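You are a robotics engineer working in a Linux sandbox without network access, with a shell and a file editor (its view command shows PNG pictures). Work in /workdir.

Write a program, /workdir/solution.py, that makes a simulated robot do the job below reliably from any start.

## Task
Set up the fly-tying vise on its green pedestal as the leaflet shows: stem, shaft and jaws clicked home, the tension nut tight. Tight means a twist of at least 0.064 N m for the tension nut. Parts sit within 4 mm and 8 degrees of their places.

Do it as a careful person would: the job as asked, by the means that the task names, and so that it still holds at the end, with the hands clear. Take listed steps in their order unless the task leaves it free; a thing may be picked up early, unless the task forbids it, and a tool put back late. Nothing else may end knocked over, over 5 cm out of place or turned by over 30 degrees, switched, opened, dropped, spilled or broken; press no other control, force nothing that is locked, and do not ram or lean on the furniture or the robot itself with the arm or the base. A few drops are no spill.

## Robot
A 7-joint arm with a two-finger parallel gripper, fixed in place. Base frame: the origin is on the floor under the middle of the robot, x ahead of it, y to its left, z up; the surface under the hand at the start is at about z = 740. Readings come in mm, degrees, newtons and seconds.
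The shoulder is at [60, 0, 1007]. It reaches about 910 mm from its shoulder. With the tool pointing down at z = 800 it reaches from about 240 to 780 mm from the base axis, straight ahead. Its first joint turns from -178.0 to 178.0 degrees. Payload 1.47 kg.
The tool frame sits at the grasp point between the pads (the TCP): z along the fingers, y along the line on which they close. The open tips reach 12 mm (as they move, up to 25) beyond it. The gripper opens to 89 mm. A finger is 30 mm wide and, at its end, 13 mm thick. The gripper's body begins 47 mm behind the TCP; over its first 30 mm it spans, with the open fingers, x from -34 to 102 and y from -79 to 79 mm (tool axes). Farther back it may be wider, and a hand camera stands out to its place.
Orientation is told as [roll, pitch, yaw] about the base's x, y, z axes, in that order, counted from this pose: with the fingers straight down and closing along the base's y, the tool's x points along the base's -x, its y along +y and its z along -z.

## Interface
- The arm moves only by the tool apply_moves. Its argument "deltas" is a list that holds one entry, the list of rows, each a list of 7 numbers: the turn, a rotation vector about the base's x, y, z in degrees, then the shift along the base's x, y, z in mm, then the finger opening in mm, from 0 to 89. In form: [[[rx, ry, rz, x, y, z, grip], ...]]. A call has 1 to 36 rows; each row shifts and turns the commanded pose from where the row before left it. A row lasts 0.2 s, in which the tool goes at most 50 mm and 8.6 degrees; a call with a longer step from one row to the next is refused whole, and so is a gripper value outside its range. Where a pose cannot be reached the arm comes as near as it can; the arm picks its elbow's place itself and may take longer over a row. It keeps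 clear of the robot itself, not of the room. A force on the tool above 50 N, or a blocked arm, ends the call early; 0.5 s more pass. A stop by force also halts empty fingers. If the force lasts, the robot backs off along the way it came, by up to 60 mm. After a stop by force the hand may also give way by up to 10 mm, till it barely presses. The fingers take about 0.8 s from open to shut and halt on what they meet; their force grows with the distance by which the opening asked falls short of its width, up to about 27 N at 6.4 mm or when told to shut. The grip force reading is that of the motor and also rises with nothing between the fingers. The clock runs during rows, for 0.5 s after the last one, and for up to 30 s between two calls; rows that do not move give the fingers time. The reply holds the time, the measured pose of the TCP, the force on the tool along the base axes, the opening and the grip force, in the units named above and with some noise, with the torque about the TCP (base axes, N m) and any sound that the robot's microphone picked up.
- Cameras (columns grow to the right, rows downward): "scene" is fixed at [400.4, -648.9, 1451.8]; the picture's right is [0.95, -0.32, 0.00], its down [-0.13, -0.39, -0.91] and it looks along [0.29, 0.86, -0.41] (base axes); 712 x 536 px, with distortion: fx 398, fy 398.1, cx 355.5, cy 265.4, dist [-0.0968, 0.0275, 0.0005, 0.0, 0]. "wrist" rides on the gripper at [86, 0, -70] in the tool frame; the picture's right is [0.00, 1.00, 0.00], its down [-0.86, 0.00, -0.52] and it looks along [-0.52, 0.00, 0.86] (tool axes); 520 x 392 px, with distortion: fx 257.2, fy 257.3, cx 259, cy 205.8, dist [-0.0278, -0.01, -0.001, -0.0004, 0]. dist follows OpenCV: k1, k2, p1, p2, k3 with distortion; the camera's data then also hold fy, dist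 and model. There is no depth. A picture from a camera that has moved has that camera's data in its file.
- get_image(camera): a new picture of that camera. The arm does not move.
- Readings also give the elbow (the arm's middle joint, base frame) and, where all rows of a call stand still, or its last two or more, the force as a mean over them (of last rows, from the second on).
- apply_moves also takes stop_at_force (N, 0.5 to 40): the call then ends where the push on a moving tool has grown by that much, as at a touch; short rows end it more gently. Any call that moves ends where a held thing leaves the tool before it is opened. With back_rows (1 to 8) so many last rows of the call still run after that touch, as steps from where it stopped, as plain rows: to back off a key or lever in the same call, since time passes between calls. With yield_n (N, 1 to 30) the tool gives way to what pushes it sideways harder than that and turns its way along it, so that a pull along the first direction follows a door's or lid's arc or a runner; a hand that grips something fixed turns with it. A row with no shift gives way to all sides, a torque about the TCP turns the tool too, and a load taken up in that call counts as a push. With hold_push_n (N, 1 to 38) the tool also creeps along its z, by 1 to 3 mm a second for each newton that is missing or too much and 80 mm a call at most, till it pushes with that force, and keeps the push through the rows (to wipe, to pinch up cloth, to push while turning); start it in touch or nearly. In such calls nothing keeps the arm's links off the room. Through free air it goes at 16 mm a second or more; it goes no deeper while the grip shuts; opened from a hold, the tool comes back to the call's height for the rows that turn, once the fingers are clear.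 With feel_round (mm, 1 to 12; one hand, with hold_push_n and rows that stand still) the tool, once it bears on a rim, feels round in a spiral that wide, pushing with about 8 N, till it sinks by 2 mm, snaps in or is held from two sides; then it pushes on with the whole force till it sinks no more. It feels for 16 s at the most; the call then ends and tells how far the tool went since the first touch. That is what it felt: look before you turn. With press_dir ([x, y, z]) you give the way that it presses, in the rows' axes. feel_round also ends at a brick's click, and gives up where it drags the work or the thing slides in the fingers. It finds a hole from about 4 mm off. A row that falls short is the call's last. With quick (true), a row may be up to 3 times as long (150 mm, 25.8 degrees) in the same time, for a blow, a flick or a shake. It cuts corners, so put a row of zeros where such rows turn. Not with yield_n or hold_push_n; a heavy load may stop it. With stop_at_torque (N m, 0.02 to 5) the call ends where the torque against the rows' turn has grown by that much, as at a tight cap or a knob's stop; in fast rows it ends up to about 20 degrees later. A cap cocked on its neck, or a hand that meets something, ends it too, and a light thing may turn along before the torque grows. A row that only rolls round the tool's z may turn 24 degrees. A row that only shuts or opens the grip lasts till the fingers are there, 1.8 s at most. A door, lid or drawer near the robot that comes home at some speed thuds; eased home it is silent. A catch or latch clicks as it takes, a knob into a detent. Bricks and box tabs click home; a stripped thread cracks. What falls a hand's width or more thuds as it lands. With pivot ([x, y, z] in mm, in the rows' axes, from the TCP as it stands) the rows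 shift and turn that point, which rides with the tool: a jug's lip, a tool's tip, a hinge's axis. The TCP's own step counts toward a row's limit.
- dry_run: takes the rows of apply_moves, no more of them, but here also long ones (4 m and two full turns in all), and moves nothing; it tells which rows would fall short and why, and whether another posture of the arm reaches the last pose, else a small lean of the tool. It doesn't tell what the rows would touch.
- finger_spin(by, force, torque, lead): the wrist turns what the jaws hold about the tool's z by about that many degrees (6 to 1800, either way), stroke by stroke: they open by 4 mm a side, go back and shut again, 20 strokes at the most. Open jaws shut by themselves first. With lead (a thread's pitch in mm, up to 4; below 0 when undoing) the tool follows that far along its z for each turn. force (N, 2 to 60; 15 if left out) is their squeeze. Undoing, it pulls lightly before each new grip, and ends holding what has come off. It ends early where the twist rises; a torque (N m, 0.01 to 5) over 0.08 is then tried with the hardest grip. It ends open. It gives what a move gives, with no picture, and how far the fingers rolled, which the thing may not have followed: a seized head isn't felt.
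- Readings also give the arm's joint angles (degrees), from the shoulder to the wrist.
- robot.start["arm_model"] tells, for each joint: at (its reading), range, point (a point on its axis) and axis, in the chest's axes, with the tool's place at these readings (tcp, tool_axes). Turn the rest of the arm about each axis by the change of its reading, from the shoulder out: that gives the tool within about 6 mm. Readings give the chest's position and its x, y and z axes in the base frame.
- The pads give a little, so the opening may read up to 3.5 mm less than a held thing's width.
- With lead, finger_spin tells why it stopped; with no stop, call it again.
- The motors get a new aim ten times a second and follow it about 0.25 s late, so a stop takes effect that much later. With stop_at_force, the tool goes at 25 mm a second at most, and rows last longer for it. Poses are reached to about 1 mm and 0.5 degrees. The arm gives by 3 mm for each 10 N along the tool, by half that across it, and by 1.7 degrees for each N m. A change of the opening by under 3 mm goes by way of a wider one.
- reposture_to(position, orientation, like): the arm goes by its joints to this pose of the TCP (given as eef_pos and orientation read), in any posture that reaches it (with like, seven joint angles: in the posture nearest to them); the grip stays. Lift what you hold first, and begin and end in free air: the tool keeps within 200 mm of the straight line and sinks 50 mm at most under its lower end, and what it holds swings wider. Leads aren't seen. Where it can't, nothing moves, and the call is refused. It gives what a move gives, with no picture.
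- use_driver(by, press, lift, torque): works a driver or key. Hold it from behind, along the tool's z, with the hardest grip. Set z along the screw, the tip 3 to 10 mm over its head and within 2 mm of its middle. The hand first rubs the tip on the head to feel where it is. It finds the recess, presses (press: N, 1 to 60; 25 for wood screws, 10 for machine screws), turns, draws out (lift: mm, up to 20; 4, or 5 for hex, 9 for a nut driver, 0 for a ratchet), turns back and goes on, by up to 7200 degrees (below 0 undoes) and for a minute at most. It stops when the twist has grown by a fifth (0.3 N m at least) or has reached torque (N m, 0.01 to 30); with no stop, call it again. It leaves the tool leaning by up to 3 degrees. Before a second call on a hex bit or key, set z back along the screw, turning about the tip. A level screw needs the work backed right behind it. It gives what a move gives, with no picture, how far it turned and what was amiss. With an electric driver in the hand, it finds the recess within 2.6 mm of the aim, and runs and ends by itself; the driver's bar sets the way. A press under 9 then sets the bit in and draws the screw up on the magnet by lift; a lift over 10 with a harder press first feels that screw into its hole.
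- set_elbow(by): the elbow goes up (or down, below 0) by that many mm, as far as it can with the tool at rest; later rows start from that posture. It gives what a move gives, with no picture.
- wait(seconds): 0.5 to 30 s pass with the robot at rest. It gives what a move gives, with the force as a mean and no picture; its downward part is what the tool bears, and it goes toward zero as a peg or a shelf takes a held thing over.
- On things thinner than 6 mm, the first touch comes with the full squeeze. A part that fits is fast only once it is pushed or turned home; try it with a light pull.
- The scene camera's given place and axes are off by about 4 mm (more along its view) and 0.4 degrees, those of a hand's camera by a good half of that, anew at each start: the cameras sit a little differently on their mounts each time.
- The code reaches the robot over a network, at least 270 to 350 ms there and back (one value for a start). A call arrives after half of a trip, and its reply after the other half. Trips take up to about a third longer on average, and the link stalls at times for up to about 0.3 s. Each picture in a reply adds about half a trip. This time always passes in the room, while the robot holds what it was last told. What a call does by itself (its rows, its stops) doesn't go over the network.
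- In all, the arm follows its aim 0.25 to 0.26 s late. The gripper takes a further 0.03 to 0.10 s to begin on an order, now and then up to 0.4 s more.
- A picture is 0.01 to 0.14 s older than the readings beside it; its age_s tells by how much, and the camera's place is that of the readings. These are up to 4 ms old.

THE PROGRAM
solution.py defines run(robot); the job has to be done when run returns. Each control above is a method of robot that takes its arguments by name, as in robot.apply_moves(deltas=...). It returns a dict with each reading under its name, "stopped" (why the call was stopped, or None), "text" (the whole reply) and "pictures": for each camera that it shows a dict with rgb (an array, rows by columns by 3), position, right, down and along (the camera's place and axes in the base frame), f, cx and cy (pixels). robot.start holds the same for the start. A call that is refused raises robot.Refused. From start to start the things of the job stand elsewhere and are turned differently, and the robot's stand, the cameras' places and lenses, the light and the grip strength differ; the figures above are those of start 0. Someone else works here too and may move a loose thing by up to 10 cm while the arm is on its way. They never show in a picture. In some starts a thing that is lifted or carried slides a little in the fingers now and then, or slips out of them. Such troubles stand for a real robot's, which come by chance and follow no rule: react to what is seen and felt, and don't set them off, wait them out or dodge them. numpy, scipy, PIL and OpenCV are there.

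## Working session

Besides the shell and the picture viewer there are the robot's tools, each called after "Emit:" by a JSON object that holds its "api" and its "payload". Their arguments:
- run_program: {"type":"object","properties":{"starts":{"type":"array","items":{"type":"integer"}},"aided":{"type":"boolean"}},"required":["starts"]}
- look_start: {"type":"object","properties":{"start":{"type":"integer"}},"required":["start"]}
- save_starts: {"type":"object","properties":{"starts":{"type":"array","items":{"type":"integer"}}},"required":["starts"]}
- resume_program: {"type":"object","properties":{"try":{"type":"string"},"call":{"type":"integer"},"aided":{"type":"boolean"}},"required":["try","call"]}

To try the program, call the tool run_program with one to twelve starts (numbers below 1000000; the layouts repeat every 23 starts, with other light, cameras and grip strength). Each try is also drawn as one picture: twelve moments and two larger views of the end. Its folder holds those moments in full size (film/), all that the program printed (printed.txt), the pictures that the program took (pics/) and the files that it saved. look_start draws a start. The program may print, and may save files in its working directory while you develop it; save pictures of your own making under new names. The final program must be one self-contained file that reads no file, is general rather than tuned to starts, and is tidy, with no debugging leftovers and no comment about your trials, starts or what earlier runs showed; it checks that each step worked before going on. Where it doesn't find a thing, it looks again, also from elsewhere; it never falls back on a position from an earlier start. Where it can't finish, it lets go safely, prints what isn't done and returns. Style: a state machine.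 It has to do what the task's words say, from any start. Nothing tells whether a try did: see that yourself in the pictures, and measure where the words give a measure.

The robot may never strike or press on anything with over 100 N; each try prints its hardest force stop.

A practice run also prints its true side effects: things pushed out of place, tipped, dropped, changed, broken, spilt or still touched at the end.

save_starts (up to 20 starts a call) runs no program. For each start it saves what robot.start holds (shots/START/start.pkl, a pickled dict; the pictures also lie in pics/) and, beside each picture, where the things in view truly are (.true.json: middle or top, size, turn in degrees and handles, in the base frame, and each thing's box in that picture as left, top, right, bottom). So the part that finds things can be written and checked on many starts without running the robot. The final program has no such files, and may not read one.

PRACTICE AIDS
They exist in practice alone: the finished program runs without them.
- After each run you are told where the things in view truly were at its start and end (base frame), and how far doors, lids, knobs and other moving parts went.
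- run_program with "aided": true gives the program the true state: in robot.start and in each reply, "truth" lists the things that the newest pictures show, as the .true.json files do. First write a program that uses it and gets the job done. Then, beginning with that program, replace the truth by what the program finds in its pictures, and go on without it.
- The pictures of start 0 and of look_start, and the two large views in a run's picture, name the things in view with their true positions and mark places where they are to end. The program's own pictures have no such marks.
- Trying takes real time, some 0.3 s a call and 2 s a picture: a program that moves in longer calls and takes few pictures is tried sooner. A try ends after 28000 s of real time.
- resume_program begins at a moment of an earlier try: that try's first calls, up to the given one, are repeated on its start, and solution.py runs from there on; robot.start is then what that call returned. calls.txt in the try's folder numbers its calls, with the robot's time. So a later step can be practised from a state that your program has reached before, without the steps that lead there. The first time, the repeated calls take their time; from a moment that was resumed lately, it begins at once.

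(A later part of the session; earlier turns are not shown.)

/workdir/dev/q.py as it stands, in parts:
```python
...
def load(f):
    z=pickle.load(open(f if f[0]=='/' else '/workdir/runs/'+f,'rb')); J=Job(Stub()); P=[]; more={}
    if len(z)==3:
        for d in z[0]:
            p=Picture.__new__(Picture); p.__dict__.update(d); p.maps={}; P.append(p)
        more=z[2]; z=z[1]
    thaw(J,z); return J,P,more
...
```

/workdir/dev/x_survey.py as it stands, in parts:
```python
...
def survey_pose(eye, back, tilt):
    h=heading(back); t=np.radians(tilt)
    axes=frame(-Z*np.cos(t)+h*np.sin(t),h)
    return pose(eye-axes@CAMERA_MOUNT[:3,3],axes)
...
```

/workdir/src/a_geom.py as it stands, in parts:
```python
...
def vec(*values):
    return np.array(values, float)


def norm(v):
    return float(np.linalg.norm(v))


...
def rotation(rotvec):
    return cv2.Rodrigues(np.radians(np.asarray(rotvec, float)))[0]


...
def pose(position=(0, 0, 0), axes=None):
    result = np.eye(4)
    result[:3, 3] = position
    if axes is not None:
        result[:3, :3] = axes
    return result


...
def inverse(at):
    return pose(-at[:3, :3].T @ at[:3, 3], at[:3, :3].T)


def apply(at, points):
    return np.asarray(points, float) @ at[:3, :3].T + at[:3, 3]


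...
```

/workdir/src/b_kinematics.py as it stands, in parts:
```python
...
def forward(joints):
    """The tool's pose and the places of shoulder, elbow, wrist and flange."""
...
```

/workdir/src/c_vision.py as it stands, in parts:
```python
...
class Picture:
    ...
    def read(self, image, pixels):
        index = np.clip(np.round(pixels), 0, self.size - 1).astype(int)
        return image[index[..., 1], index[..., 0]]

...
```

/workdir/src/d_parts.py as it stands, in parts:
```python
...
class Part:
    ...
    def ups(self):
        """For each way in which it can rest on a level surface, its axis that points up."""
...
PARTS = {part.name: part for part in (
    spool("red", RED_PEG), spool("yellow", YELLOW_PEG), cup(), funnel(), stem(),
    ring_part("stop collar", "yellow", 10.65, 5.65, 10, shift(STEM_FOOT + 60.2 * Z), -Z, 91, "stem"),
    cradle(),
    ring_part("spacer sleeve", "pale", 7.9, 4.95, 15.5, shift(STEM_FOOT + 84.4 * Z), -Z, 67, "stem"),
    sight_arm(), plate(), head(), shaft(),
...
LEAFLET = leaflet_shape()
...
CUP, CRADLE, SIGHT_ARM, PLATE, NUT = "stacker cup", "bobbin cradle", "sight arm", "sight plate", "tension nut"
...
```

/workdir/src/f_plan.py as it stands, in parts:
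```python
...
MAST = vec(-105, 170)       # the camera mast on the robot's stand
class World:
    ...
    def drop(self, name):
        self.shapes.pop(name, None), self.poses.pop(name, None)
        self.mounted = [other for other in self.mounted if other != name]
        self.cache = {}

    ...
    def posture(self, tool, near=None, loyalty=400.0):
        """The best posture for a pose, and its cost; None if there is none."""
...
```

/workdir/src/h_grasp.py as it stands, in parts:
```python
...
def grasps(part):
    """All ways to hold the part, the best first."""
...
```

```bash
cd /workdir; grep -h "EDGE\|DROP\|HOLDER\|REF" runs/049_start102/log.txt | cut -c1-200; echo; grep -h "EDGE\|DROP\|HOLDER\|REF" runs/049_start112/log.txt | cut -c1-200; grep -B8 -A6 "EDGE 62.6 0" runs/049_start102/log.txt | cut -c1-200;  grep -B6 -A3 "force above\|50 N\|above" runs/049_start1*/log.txt | cut -c17-230 | head -30
```

```text
   3 reposture_to REFUSED it found no way there; nothing moved {'position': array([ 332.3, -139.6,  946.9]), 'orientation': array([  0. ,  12. , 152.9]), 'like': array([-74.4, -56.7,  41.1, 156.7,  41
DROP sight plate [{'centre': [333.0, -404.0, 771.0], 'size': [84.0, 2.0, 62.0], 'yaw': -173.0, 'tilt': 0, 'foot_top_z': [740.0, 802.0]}]
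DROP sight plate 0.65 up [-0.  0.  1.] h 0.0 fell [7. 2. 0.] err [0.2 0.9 0.3]
EDGE room 7.464936561229069
EDGE 62.6 0 closed 2.3
EDGE lifted 2.3 [{'centre': [334.0, -404.0, 810.0], 'size': [84.0, 2.0, 62.0], 'yaw': -165.0, 'tilt': 0, 'foot_top_z': [779.0, 841.0]}]
EDGE room -4.069803426571866
EDGE 84.5 0 closed 84.5
EDGE lifted 84.5 [{'centre': [334.0, -404.0, 807.0], 'size': [84.0, 2.0, 62.0], 'yaw': -165.0, 'tilt': 1, 'foot_top_z': [776.0, 838.0]}]
EDGE shaken 83.9 [{'centre': [334.0, -404.0, 807.0], 'size': [84.0, 2.0, 62.0], 'yaw': -165.0, 'tilt': 1, 'foot_top_z': [776.0, 838.0]}]
EDGE room 7.464936561229069
EDGE 62.6 6 closed 62.0
EDGE lifted 62.0 [{'centre': [325.0, -373.0, 777.0], 'size': [84.0, 2.0, 62.0], 'yaw': -166.0, 'tilt': 90, 'foot_top_z': [775.0, 778.0]}]
EDGE shaken 62.0 [{'centre': [325.0, -374.0, 776.0], 'size': [84.0, 2.0, 62.0], 'yaw': -166.0, 'tilt': 90, 'foot_top_z': [775.0, 777.0]}]
EDGE room 0.4498125468667584
EDGE 84.5 6 closed 84.1
EDGE lifted 84.1 [{'centre': [325.0, -372.0, 777.0], 'size': [84.0, 2.0, 62.0], 'yaw': -166.0, 'tilt': 90, 'foot_top_z': [775.0, 778.0]}]
EDGE shaken 84.1 [{'centre': [325.0, -372.0, 777.0], 'size': [84.0, 2.0, 62.0], 'yaw': -166.0, 'tilt': 90, 'foot_top_z': [775.0, 778.0]}]
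EDGE room 0.8
EDGE 84.5 3 closed 84.1
EDGE lifted 84.1 [{'centre': [325.0, -372.0, 777.0], 'size': [84.0, 2.0, 62.0], 'yaw': -166.0, 'tilt': 90, 'foot_top_z': [776.0, 779.0]}]
EDGE shaken 84.1 [{'centre': [325.0, -372.0, 777.0], 'size': [84.0, 2.0, 62.0], 'yaw': -166.0, 'tilt': 90, 'foot_top_z': [776.0, 778.0]}]
HOLDER (0, 0, 0) True left 0.6
HOLDER board []
HOLDER (0, 1, 0) False left 7.6
HOLDER push left 2.4
HOLDER board []
HOLDER (0, 0, 1) False left 9.1
HOLDER push left 9.6
HOLDER board []
HOLDER (0, -1, 0) False left 10.5
HOLDER push left 6.5
HOLDER board []
HOLDER (0, 0, -1) False left 10.9
HOLDER push left 10.4
HOLDER board []
HOLDER (0, 2, 0) False left 11.0
HOLDER push left 10.5
HOLDER board []
HOLDER (0, 0, 2) False left 9.9
HOLDER push left 9.4
HOLDER board []
HOLDER (0, -2, 0) False left 8.7
HOLDER push left 8.9
HOLDER board []

   21 reposture_to REFUSED it found no way there; nothing moved {'position': array([ 240.3, -247.2,  946.9]), 'orientation': array([  0. ,  12. , 126.1]), 'like': array([-76.2, -45.5,  21. , 158.9,  1
   24 reposture_to REFUSED it found no way there; nothing moved {'position': array([ 339.8, -123.9, 1056.9]), 'orientation': array([  0. ,  12. , 156.1]), 'like': array([-78.3, -58.3,  33.2, 140.1,  3
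DROP sight plate [{'centre': [423.0, 233.0, 749.0], 'size': [84.0, 2.0, 62.0], 'yaw': -88.0, 'tilt': 90, 'foot_top_z': [748.0, 750.0]}]
DROP sight plate 0.59 up [0.   1.   0.01] h 0.0 fell [ 31.   2. -30.] err [-1.4 -0.3  0.6]
EDGE room 7.464936561229069
EDGE 62.6 0 closed 61.9
EDGE lifted 61.9 [{'centre': [421.0, 232.0, 786.0], 'size': [84.0, 2.0, 62.0], 'yaw': -88.0, 'tilt': 90, 'foot_top_z': [785.0, 787.0]}]
EDGE shaken 61.9 [{'centre': [422.0, 231.0, 786.0], 'size': [84.0, 2.0, 62.0], 'yaw': -88.0, 'tilt': 90, 'foot_top_z': [785.0, 788.0]}]
EDGE room -2.225879884975427
EDGE 84.5 0 closed 84.3
EDGE lifted 84.3 [{'centre': [422.0, 232.0, 787.0], 'size': [84.0, 2.0, 62.0], 'yaw': -87.0, 'tilt': 90, 'foot_top_z': [785.0, 788.0]}]
EDGE shaken 84.3 [{'centre': [421.0, 233.0, 786.0], 'size': [84.0, 2.0, 62.0], 'yaw': -87.0, 'tilt': 90, 'foot_top_z': [785.0, 788.0]}]
EDGE room 7.464936561229069
EDGE 62.6 6 closed 62.1
EDGE lifted 62.1 [{'centre': [422.0, 231.0, 784.0], 'size': [84.0, 2.0, 62.0], 'yaw': -87.0, 'tilt': 90, 'foot_top_z': [782.0, 785.0]}]
EDGE shaken 62.1 [{'centre': [422.0, 230.0, 784.0], 'size': [84.0, 2.0, 62.0], 'yaw': -87.0, 'tilt': 90, 'foot_top_z': [783.0, 785.0]}]
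EDGE it slipped out of the fingers
EDGE room -4.3874274418256505
EDGE 84.5 6 closed 0.1
EDGE lifted 0.1 [{'centre': [408.0, 279.0, 749.0], 'size': [84.0, 2.0, 62.0], 'yaw': -84.0, 'tilt': 90, 'foot_top_z': [748.0, 750.0]}]
EDGE room 0.8
EDGE 84.5 3 closed 5.6
EDGE lifted 0.3 [{'centre': [412.0, 271.0, 749.0], 'size': [84.0, 2.0, 62.0], 'yaw': -88.0, 'tilt': 90, 'foot_top_z': [748.0, 750.0]}]
EDGE room 7.464936561229069
   104 apply {sum: [0.0, 0.0, 0.0], n: 1, grip: 68.6} t 187.2 [343.0, -382.2, 848.7] F [0.5, 0.7, 0.2] op 68.7 
   105 repos  t 188.7 [331.4, -404.0, 891.7] F [0.2, 0.0, -0.7] op 68.7 
   106 repos  t 190.8 [331.6, -404.8, 838.7] F [0.3, 0.5, 0.4] op 68.7 
   107 repos  t 192.1 [333.0, -403.3, 789.4] F [1.4, -0.6, -0.1] op 68.7 
   108 apply {stop_at_force: 4, sum: [-0.0, -0.0, -25.0], n: 9, grip: 68.6} t 194.7 [332.3, -401.8, 764.0] F [0.6, 1.2, -0.2] op 68.7 
   109 apply {stop_at_force: 2, sum: [0.0, 0.0, -10.0], n: 15, grip: 68.6} t 197.7 [333.5, -404.5, 759.5] F [0.5, 0.1, -0.5] op 69.1 stopped in row 11: the force on the tool changed by as much as was 
   110 apply {sum: [0.0, 0.0, 0.0], n: 1, grip: 0.0} t 199.3 [333.6, -404.8, 765.6] F [-0.1, 0.6, 0.5] op 2.3 stopped in row 1: the force on the tool passed its limit at 50 N (the readings are from af
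EDGE 62.6 0 closed 2.3
   111 apply {stop_at_force: 15, sum: [0.0, 0.0, 40.0], n: 21, grip: 0.0} t 204.3 [333.4, -403.9, 804.2] F [0.0, -0.1, 0.8] op 2.3 
EDGE lifted 2.3 [{'centre': [334.0, -404.0, 810.0], 'size': [84.0, 2.0, 62.0], 'yaw': -165.0, 'tilt': 0, 'foot_top_z': [779.0, 841.0]}]
   113 apply {sum: [0.0, 0.0, 0.0], n: 1, grip: 89.0} t 206.4 [334.1, -405.2, 805.1] F [-0.5, -0.3, 0.0] op 89.0 
   114 apply {stop_at_force: 10, sum: [0.0, 0.0, 50.0], n: 17, grip: 89.0} t 210.7 [334.4, -404.1, 855.0] F [0.6, -0.8, -0.4] op 89.0 
> 114 find sight plate cpu 50
   115 repos  t 213.1 [354.3, -349.3, 879.6] F [-1.1, -0.7, -1.0] op 89.0 
2/log.txt-   104 apply {sum: [0.0, 0.0, 0.0], n: 1, grip: 68.6} t 187.2 [343.0, -382.2, 848.7] F [0.5, 0.7, 0.2] op 68.7 
2/log.txt-   105 repos  t 188.7 [331.4, -404.0, 891.7] F [0.2, 0.0, -0.7] op 68.7 
2/log.txt-   106 repos  t 190.8 [331.6, -404.8, 838.7] F [0.3, 0.5, 0.4] op 68.7 
2/log.txt-   107 repos  t 192.1 [333.0, -403.3, 789.4] F [1.4, -0.6, -0.1] op 68.7 
2/log.txt-   108 apply {stop_at_force: 4, sum: [-0.0, -0.0, -25.0], n: 9, grip: 68.6} t 194.7 [332.3, -401.8, 764.0] F [0.6, 1.2, -0.2] op 68.7 
2/log.txt-   109 apply {stop_at_force: 2, sum: [0.0, 0.0, -10.0], n: 15, grip: 68.6} t 197.7 [333.5, -404.5, 759.5] F [0.5, 0.1, -0.5] op 69.1 stopped in row 11: the force on the tool changed by as much as was aske
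2/log.txt:   110 apply {sum: [0.0, 0.0, 0.0], n: 1, grip: 0.0} t 199.3 [333.6, -404.8, 765.6] F [-0.1, 0.6, 0.5] op 2.3 stopped in row 1: the force on the tool passed its limit at 50 N (the readings are from after 
2/log.txt-EDGE 62.6 0 closed 2.3
2/log.txt-   111 apply {stop_at_force: 15, sum: [0.0, 0.0, 40.0], n: 21, grip: 0.0} t 204.3 [333.4, -403.9, 804.2] F [0.0, -0.1, 0.8] op 2.3 
2/log.txt-EDGE lifted 2.3 [{'centre': [334.0, -404.0, 810.0], 'size': [84.0, 2.0, 62.0], 'yaw': -165.0, 'tilt': 0, 'foot_top_z': [779.0, 841.0]}]

2/log.txt-   274 repos  t 530.0 [392.9, 277.4, 900.5] F [0.3, -0.2, 0.5] op 88.6 
2/log.txt-   275 repos  t 531.3 [392.8, 277.4, 841.0] F [-0.6, 0.3, -0.7] op 88.6 
2/log.txt-   276 repos  t 532.7 [393.9, 276.6, 791.5] F [0.2, 0.4, -0.4] op 88.6 
2/log.txt-   277 apply {stop_at_force: 4, sum: [0.0, 0.0, -25.0], n: 9, grip: 89.0} t 535.3 [392.3, 276.6, 774.3] F [-0.6, -0.4, 1.1] op 88.6 stopped in row 9: the force on the tool changed by as much as was asked;
2/log.txt-   278 apply {stop_at_force: 2, sum: [0.8, -0.1, -18.3], n: 27, grip: 89.0} t 536.9 [392.0, 276.8, 774.3] F [0.5, 0.2, 1.5] op 88.6 stopped in row 3: the force on the tool changed by as much as was asked;
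2/log.txt-   279 apply {hold_push_n: 3, sum: [0.0, 0.0, 0.0], n: 4, grip: 89.0} t 538.7 [392.5, 276.6, 774.3] F [-0.8, -1.5, 4.2] op 88.6 
2/log.txt:   280 apply {sum: [0.0, 0.0, 0.0], n: 1, grip: 0.0} t 540.4 [392.0, 276.2, 775.9] F [1.2, 1.8, 2.2] op 5.6 stopped in row 1: the force on the tool passed its limit at 50 N (the readings are from after th
2/log.txt-EDGE 84.5 3 closed 5.6
2/log.txt-   281 apply {stop_at_force: 15, sum: [0.0, 0.0, 40.0], n: 21, grip: 0.0} t 545.6 [392.2, 274.2, 815.6] F [-0.2, -0.4, -0.5] op 0.3 
2/log.txt-EDGE lifted 0.3 [{'centre': [412.0, 271.0, 749.0], 'size': [84.0, 2.0, 62.0], 'yaw': -88.0, 'tilt': 90, 'foot_top_z': [748.0, 750.0]}]
```

```bash
cd /workdir/dev; grep -h "REF \|REFUSED" ../runs/049_start112/log.txt | cut -c1-150; tail -32 ../runs/049_start112/log.txt | cut -c1-130 | head -34; cp -r ../src /workdir/dev/src_049; cat > t_c.py <<'E'
exec(open('q.py').read())
for n,p in PARTS.items():
    t=time.time(); g=grasps(p); print(n,len(g),'%.1fs'%(time.time()-t),*[u.round(2) for u in p.ups[1:]])
E
OMP_NUM_THREADS=1 python t_c.py
```

```text
   21 reposture_to REFUSED it found no way there; nothing moved {'position': array([ 240.3, -247.2,  946.9]), 'orientation': array([  0. ,  12. , 126.
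   24 reposture_to REFUSED it found no way there; nothing moved {'position': array([ 339.8, -123.9, 1056.9]), 'orientation': array([  0. ,  12. , 156.
   290 repos  t 563.2 [461.0, 175.2, 808.7] F [0.6, -0.1, 0.4] op 88.6 
   291 repos  t 566.7 [429.5, 289.0, 828.8] F [-0.1, 0.3, 0.5] op 88.6 
 close sight plate 0.62 [442.3 272.8 750.3] r[ 70.8 -68.1 -66.8] moved [ 3.1 -7.2 -0.2] tilt 91 err [-0.9  0.4  0.9] 3
   293 repos  t 570.5 [461.8, 248.7, 849.0] F [-0.3, 0.3, 0.3] op 88.6 
   294 repos  t 572.2 [448.6, 199.6, 864.0] F [0.5, -0.3, 0.5] op 88.6 
   295 repos  t 573.9 [426.6, 139.7, 888.1] F [0.4, 0.1, 0.4] op 88.6 
   296 repos  t 575.5 [386.4, 68.4, 936.7] F [0.3, -0.6, 0.6] op 88.6 
   297 repos  t 577.0 [334.2, 0.9, 1001.2] F [-0.3, 0.3, -0.2] op 88.6  ELBOW 16 [  99.   25. -121.  123. -155.  -74.   54.]
   298 repos  t 578.6 [421.2, 10.9, 977.0] F [0.2, -0.5, -0.7] op 88.6 
   299 repos  t 580.0 [505.8, 20.4, 970.7] F [0.4, -0.4, 0.1] op 88.6 
   300 repos  t 581.3 [579.0, 24.5, 977.2] F [0.1, 0.6, 0.4] op 88.6 
   301 repos  t 582.7 [649.3, 19.7, 1002.5] F [-0.5, -0.4, 0.0] op 88.6 
   302 repos  t 584.5 [736.0, -25.3, 1075.7] F [-0.4, 0.2, 0.7] op 88.6 
   303 repos  t 586.3 [625.7, 33.6, 1000.2] F [-0.2, -0.1, 0.1] op 88.6 
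   304 repos  t 587.7 [539.5, 33.5, 978.3] F [-0.3, -1.2, 0.0] op 88.6 
   305 repos  t 589.1 [436.0, 19.4, 979.2] F [0.1, 0.2, 0.1] op 88.6 
   306 repos  t 590.5 [334.7, 0.5, 1002.6] F [0.1, 0.9, -0.1] op 88.6  ELBOW 15 [  99.   25. -121.  123. -155.  -74.   54.]
   307 repos  t 592.1 [430.2, 25.4, 973.6] F [-0.4, -0.2, 0.0] op 88.6 
   308 repos  t 593.4 [521.2, 43.0, 967.7] F [0.0, 0.2, 0.1] op 88.6 
   309 repos  t 595.1 [597.8, 46.2, 979.2] F [0.8, 0.2, -0.2] op 88.6 
   310 repos  t 596.8 [662.2, 27.8, 1003.1] F [0.3, -0.3, 0.8] op 88.6 
   311 repos  t 598.8 [691.5, -65.2, 1027.4] F [0.6, -0.1, -0.2] op 88.6 
   312 repos  t 600.9 [654.1, 43.7, 1009.8] F [-0.4, -0.3, 0.3] op 88.6 
   313 repos  t 602.2 [594.2, 58.8, 988.9] F [0.4, -0.3, -0.4] op 88.6 
   314 repos  t 603.7 [514.4, 53.3, 974.6] F [0.7, -0.6, -0.7] op 88.6 
   315 repos  t 605.1 [422.9, 31.2, 977.8] F [0.0, 0.5, 0.3] op 88.6 
   316 repos  t 606.5 [334.8, 1.0, 1001.2] F [-0.5, 0.8, -0.6] op 88.6  ELBOW 17 [  99.   25. -121.  123. -155.  -74.   54.]
   317 repos  t 607.9 [428.0, 20.2, 980.8] F [0.4, -0.4, 0.5] op 88.6 
   318 repos  t 609.5 [520.7, 34.5, 976.9] F [-0.2, -0.1, -0.2] op 88.6 
   319 repos  t 611.0 [600.8, 42.5, 991.0] F [0.0, 0.5, -1.0] op 88.6 
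   320 repos  t 612.4 [668.2, 36.7, 1015.0] F [0.4, 0.0, 0.3] op 88.6 
   321 repos  t 614.4 [745.7, -46.6, 1059.5] F [0.0, 0.4, 0.5] op 88.6 
red spool 1262 1.0s [-0.56  0.83 -0.  ]
yellow spool 1262 0.9s [-0.56  0.83 -0.  ]
stacker cup 1182 0.7s [-0.98  0.2  -0.  ] [ 0. -0. -1.]
stacker funnel 882 0.5s [-0.97  0.19  0.15] [-0.  0. -1.]
stem 8769 9.0s [ 0.92 -0.38 -0.02] [ 0.38 -0.92 -0.02] [-0. -0. -1.]
stop collar 804 0.4s [-0.56  0.83 -0.  ]
bobbin cradle 8512 7.0s [0.07 0.98 0.16] [ 0.07 -0.98  0.16] [-0.46  0.31 -0.83] [-0.47 -0.   -0.88] [-0.46 -0.31 -0.83]
spacer sleeve 1006 0.5s [-0.98  0.2  -0.  ]
sight arm 8148 6.2s [-0.04 -1.    0.  ] [-0.09 -0.   -1.  ] [0.4  0.92 0.  ]
sight plate 798 1.2s [-0.  1. -0.] [-1.  0.  0.]
head 1674 1.0s [-0.08 -0.99  0.1 ] [-0.08  0.99  0.1 ] [ 1.  0. -0.] [-0.08  0.19 -0.98] [-0.08 -0.19 -0.98] [-1. -0.  0.]
shaft 6434 5.7s [ 0.   -1.    0.01] [0.   1.   0.01] [-0.5   0.    0.87] [-0.    0.11 -0.99] [ 0.9  -0.   -0.43]
washer 478 0.2s [-0.98  0.2  -0.  ]
crank 2254 1.1s [-0.05  1.   -0.  ] [-0.08  0.92  0.38] [-0.08 -0.92  0.38] [1. 0. 0.] [-1.  0.  0.]
tension nut 804 0.4s [-0.56  0.83 -0.  ]
jaws 1228 0.8s [-0.27  0.68 -0.68] [-0.05 -1.   -0.07] [-0.14 -0.94 -0.32] [0.56 0.07 0.83] [0.57 0.35 0.75] [-0.4  -0.   -0.92] [-0.35 -0.33 -0.88] [-0.34  0.4  -0.85] [ 0.26 -0.92  0.29]
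```

```bash
cd /workdir/dev; cat > t_c.py <<'E'
exec(open('q.py').read())
J,P,m=load('048_start20/ck0407.pkl'); w=J.world; part=PARTS[CRADLE]; w.drop(CRADLE)
held=inverse(pose((0,0,26.4),rotation((180,0,0))))
lf=apply(w.poses['leaflet'],LEAFLET.cloud); print('leaflet',w.poses['leaflet'][:3,3].round(),lf.max(0).round())
for q in ([38.8,16.8,-50.7,105.2,-90,-1.6,64.3],[30.5,10.6,-34.6,112.4,-45.8,25.5,106.7],[24.9,23.1,-42.4,104.4,-47.8,23.2,62.6],[42.1,21.2,-47.4,103.2,-63.1,22.5,36.8],[30,7.5,-33.9,117.2,-44.7,24.1,69],[61.9,33.1,-64.7,89.2,-79.8,28.5,47.8],[50.2,7.8,-49.1,124.5,-71.9,15.6,6.5],[38.5,20,-58.6,114.2,-55.7,13.8,75]):
    tool,pl=forward(vec(*q)); c=apply(tool@held,part.shape.cloud); fore=np.linspace(pl[1],pl[2],20)
    print('leaflet %.0f'%cdist(c,lf).min(),'tcp-leaf %.0f'%cdist([tool[:3,3]],lf).min(),'forearm %.0f'%cdist(c,fore).min(),'low z %.0f'%c[:,2].min(),'far end',apply(tool@held,(-142,0,50)).round())
E
OMP_NUM_THREADS=1 python t_c.py; grep -n "^44[5-9]\|^45[0-9]" ../runs/048_start20/calls.txt | cut -c1-200 | head -5
```

```text
leaflet [636. -64. 740.] [ 789.  146. 1000.]
leaflet 65 tcp-leaf 92 forearm 217 low z 971 far end [645. -93. 987.]
leaflet 52 tcp-leaf 95 forearm 250 low z 934 far end [663.  59. 959.]
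leaflet 44 tcp-leaf 70 forearm 216 low z 895 far end [ 612. -146.  917.]
leaflet 46 tcp-leaf 72 forearm 200 low z 982 far end [ 628. -106. 1000.]
leaflet 77 tcp-leaf 104 forearm 221 low z 903 far end [575.   8. 929.]
leaflet 145 tcp-leaf 191 forearm 206 low z 1121 far end [ 690.  -32. 1133.]
leaflet 75 tcp-leaf 103 forearm 192 low z 947 far end [ 572. -103.  980.]
leaflet 69 tcp-leaf 96 forearm 226 low z 887 far end [ 591. -138.  908.]
445:445 766.3 s reposture_to
446:446 767.7 s reposture_to
447:447 769.0 s reposture_to
448:448 770.6 s wait
449:449 772.3 s reposture_to
```

```bash
cd /workdir/dev; cat > t_c.py <<'E'
exec(open('q.py').read())
for q in ([-74.4,-56.7,41.1,156.7,41,65,-34],[-76.2,-45.5,21,158.9,19,55,-20],[-78.3,-58.3,33.2,140.1,34,83,-34],[-56,-50,32,157,32,58,-26],[-63,-46,12,152,11,61,-10],[-67,-58,33,140,34,83,-34],[-58,-51,39,146,37,69,-32],[-60,-51,34,113,35,100,-36],[-71,-58,49,138,40,88,-40],[-67,-58,37,151,38,72,-34]):
    e=forward(vec(*q))[1][1]; print(e.round(),'%.0f'%norm(e[:2]-MAST),end='; ')
print()
w=World()
for side in range(-75,76,15):
    for reach,tilt in((375,12),(400,0)):
        f=w.posture(survey_pose(reach,side,tilt))
        print(side,reach,f and (f[0].round().astype(int).tolist(),forward(f[0])[1][1].round().tolist(),round(norm(forward(f[0])[1][1][:2]-MAST))))
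E
OMP_NUM_THREADS=1 python t_c.py
```

```text
[  33.  224. 1201.] 148; [  37.  174. 1247.] 142; [  42.  227. 1198.] 158; [ -26.  178. 1229.] 79; [ -10.  161. 1247.] 96; [  -2.  218. 1200.] 114; [ -19.  189. 1223.] 88; [ -15.  188. 1225.] 92; [  23.  231. 1191.] 141; [   1.  221. 1198.] 117; 
-75 375 ([-75, -43, 0, 160, 0, 51, 0], [18.0, 155.0, 1258.0], 124)
-75 400 ([-75, -30, 0, 147, 0, 63, 0], [34.0, 99.0, 1287.0], 156)
-60 375 ([15, -28, -55, 134, 147, -55, -142], [-35.0, -69.0, 1281.0], 249)
-60 400 ([-60, -30, 0, 147, 0, 63, 0], [9.0, 89.0, 1287.0], 140)
-45 375 ([-78, -49, 31, 158, 30, 58, -24], [48.0, 194.0, 1233.0], 155)
-45 400 ([-45, -30, 0, 147, 0, 63, 0], [-12.0, 72.0, 1287.0], 135)
-30 375 ([-75, -55, 39, 157, 39, 63, -32], [34.0, 217.0, 1209.0], 147)
-30 400 ([-30, -30, 0, 147, 0, 63, 0], [-29.0, 51.0, 1287.0], 141)
-15 375 ([60, -28, -55, 134, 147, -55, -142], [42.0, -116.0, 1281.0], 322)
-15 400 ([-15, -30, 0, 147, 0, 63, 0], [-39.0, 26.0, 1287.0], 158)
0 375 ([75, -28, -55, 134, 147, -55, -142], [73.0, -117.0, 1281.0], 337)
0 400 ([0, -30, 0, 147, 0, 63, 0], [-42.0, 0.0, 1287.0], 181)
15 375 ([-60, -28, 55, 134, -147, -55, 142], [42.0, 116.0, 1281.0], 157)
15 400 ([15, -30, 0, 147, 0, 63, 0], [-39.0, -26.0, 1287.0], 207)
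30 375 ([52, -45, -21, 159, -20, 54, 16], [-32.0, -150.0, 1247.0], 328)
30 400 ([30, -30, 0, 147, 0, 63, 0], [-29.0, -51.0, 1287.0], 234)
45 375 ([56, -43, -11, 159, -10, 52, 8], [-23.0, -142.0, 1255.0], 322)
45 400 ([45, -30, 0, 147, 0, 63, 0], [-12.0, -72.0, 1287.0], 259)
60 375 ([60, -43, 0, 160, 0, 51, 0], [-20.0, -139.0, 1258.0], 320)
60 400 ([60, -30, 0, 147, 0, 63, 0], [9.0, -89.0, 1287.0], 283)
75 375 ([75, -43, 0, 160, 0, 51, 0], [18.0, -155.0, 1258.0], 348)
75 400 ([75, -30, 0, 147, 0, 63, 0], [34.0, -99.0, 1287.0], 302)
```

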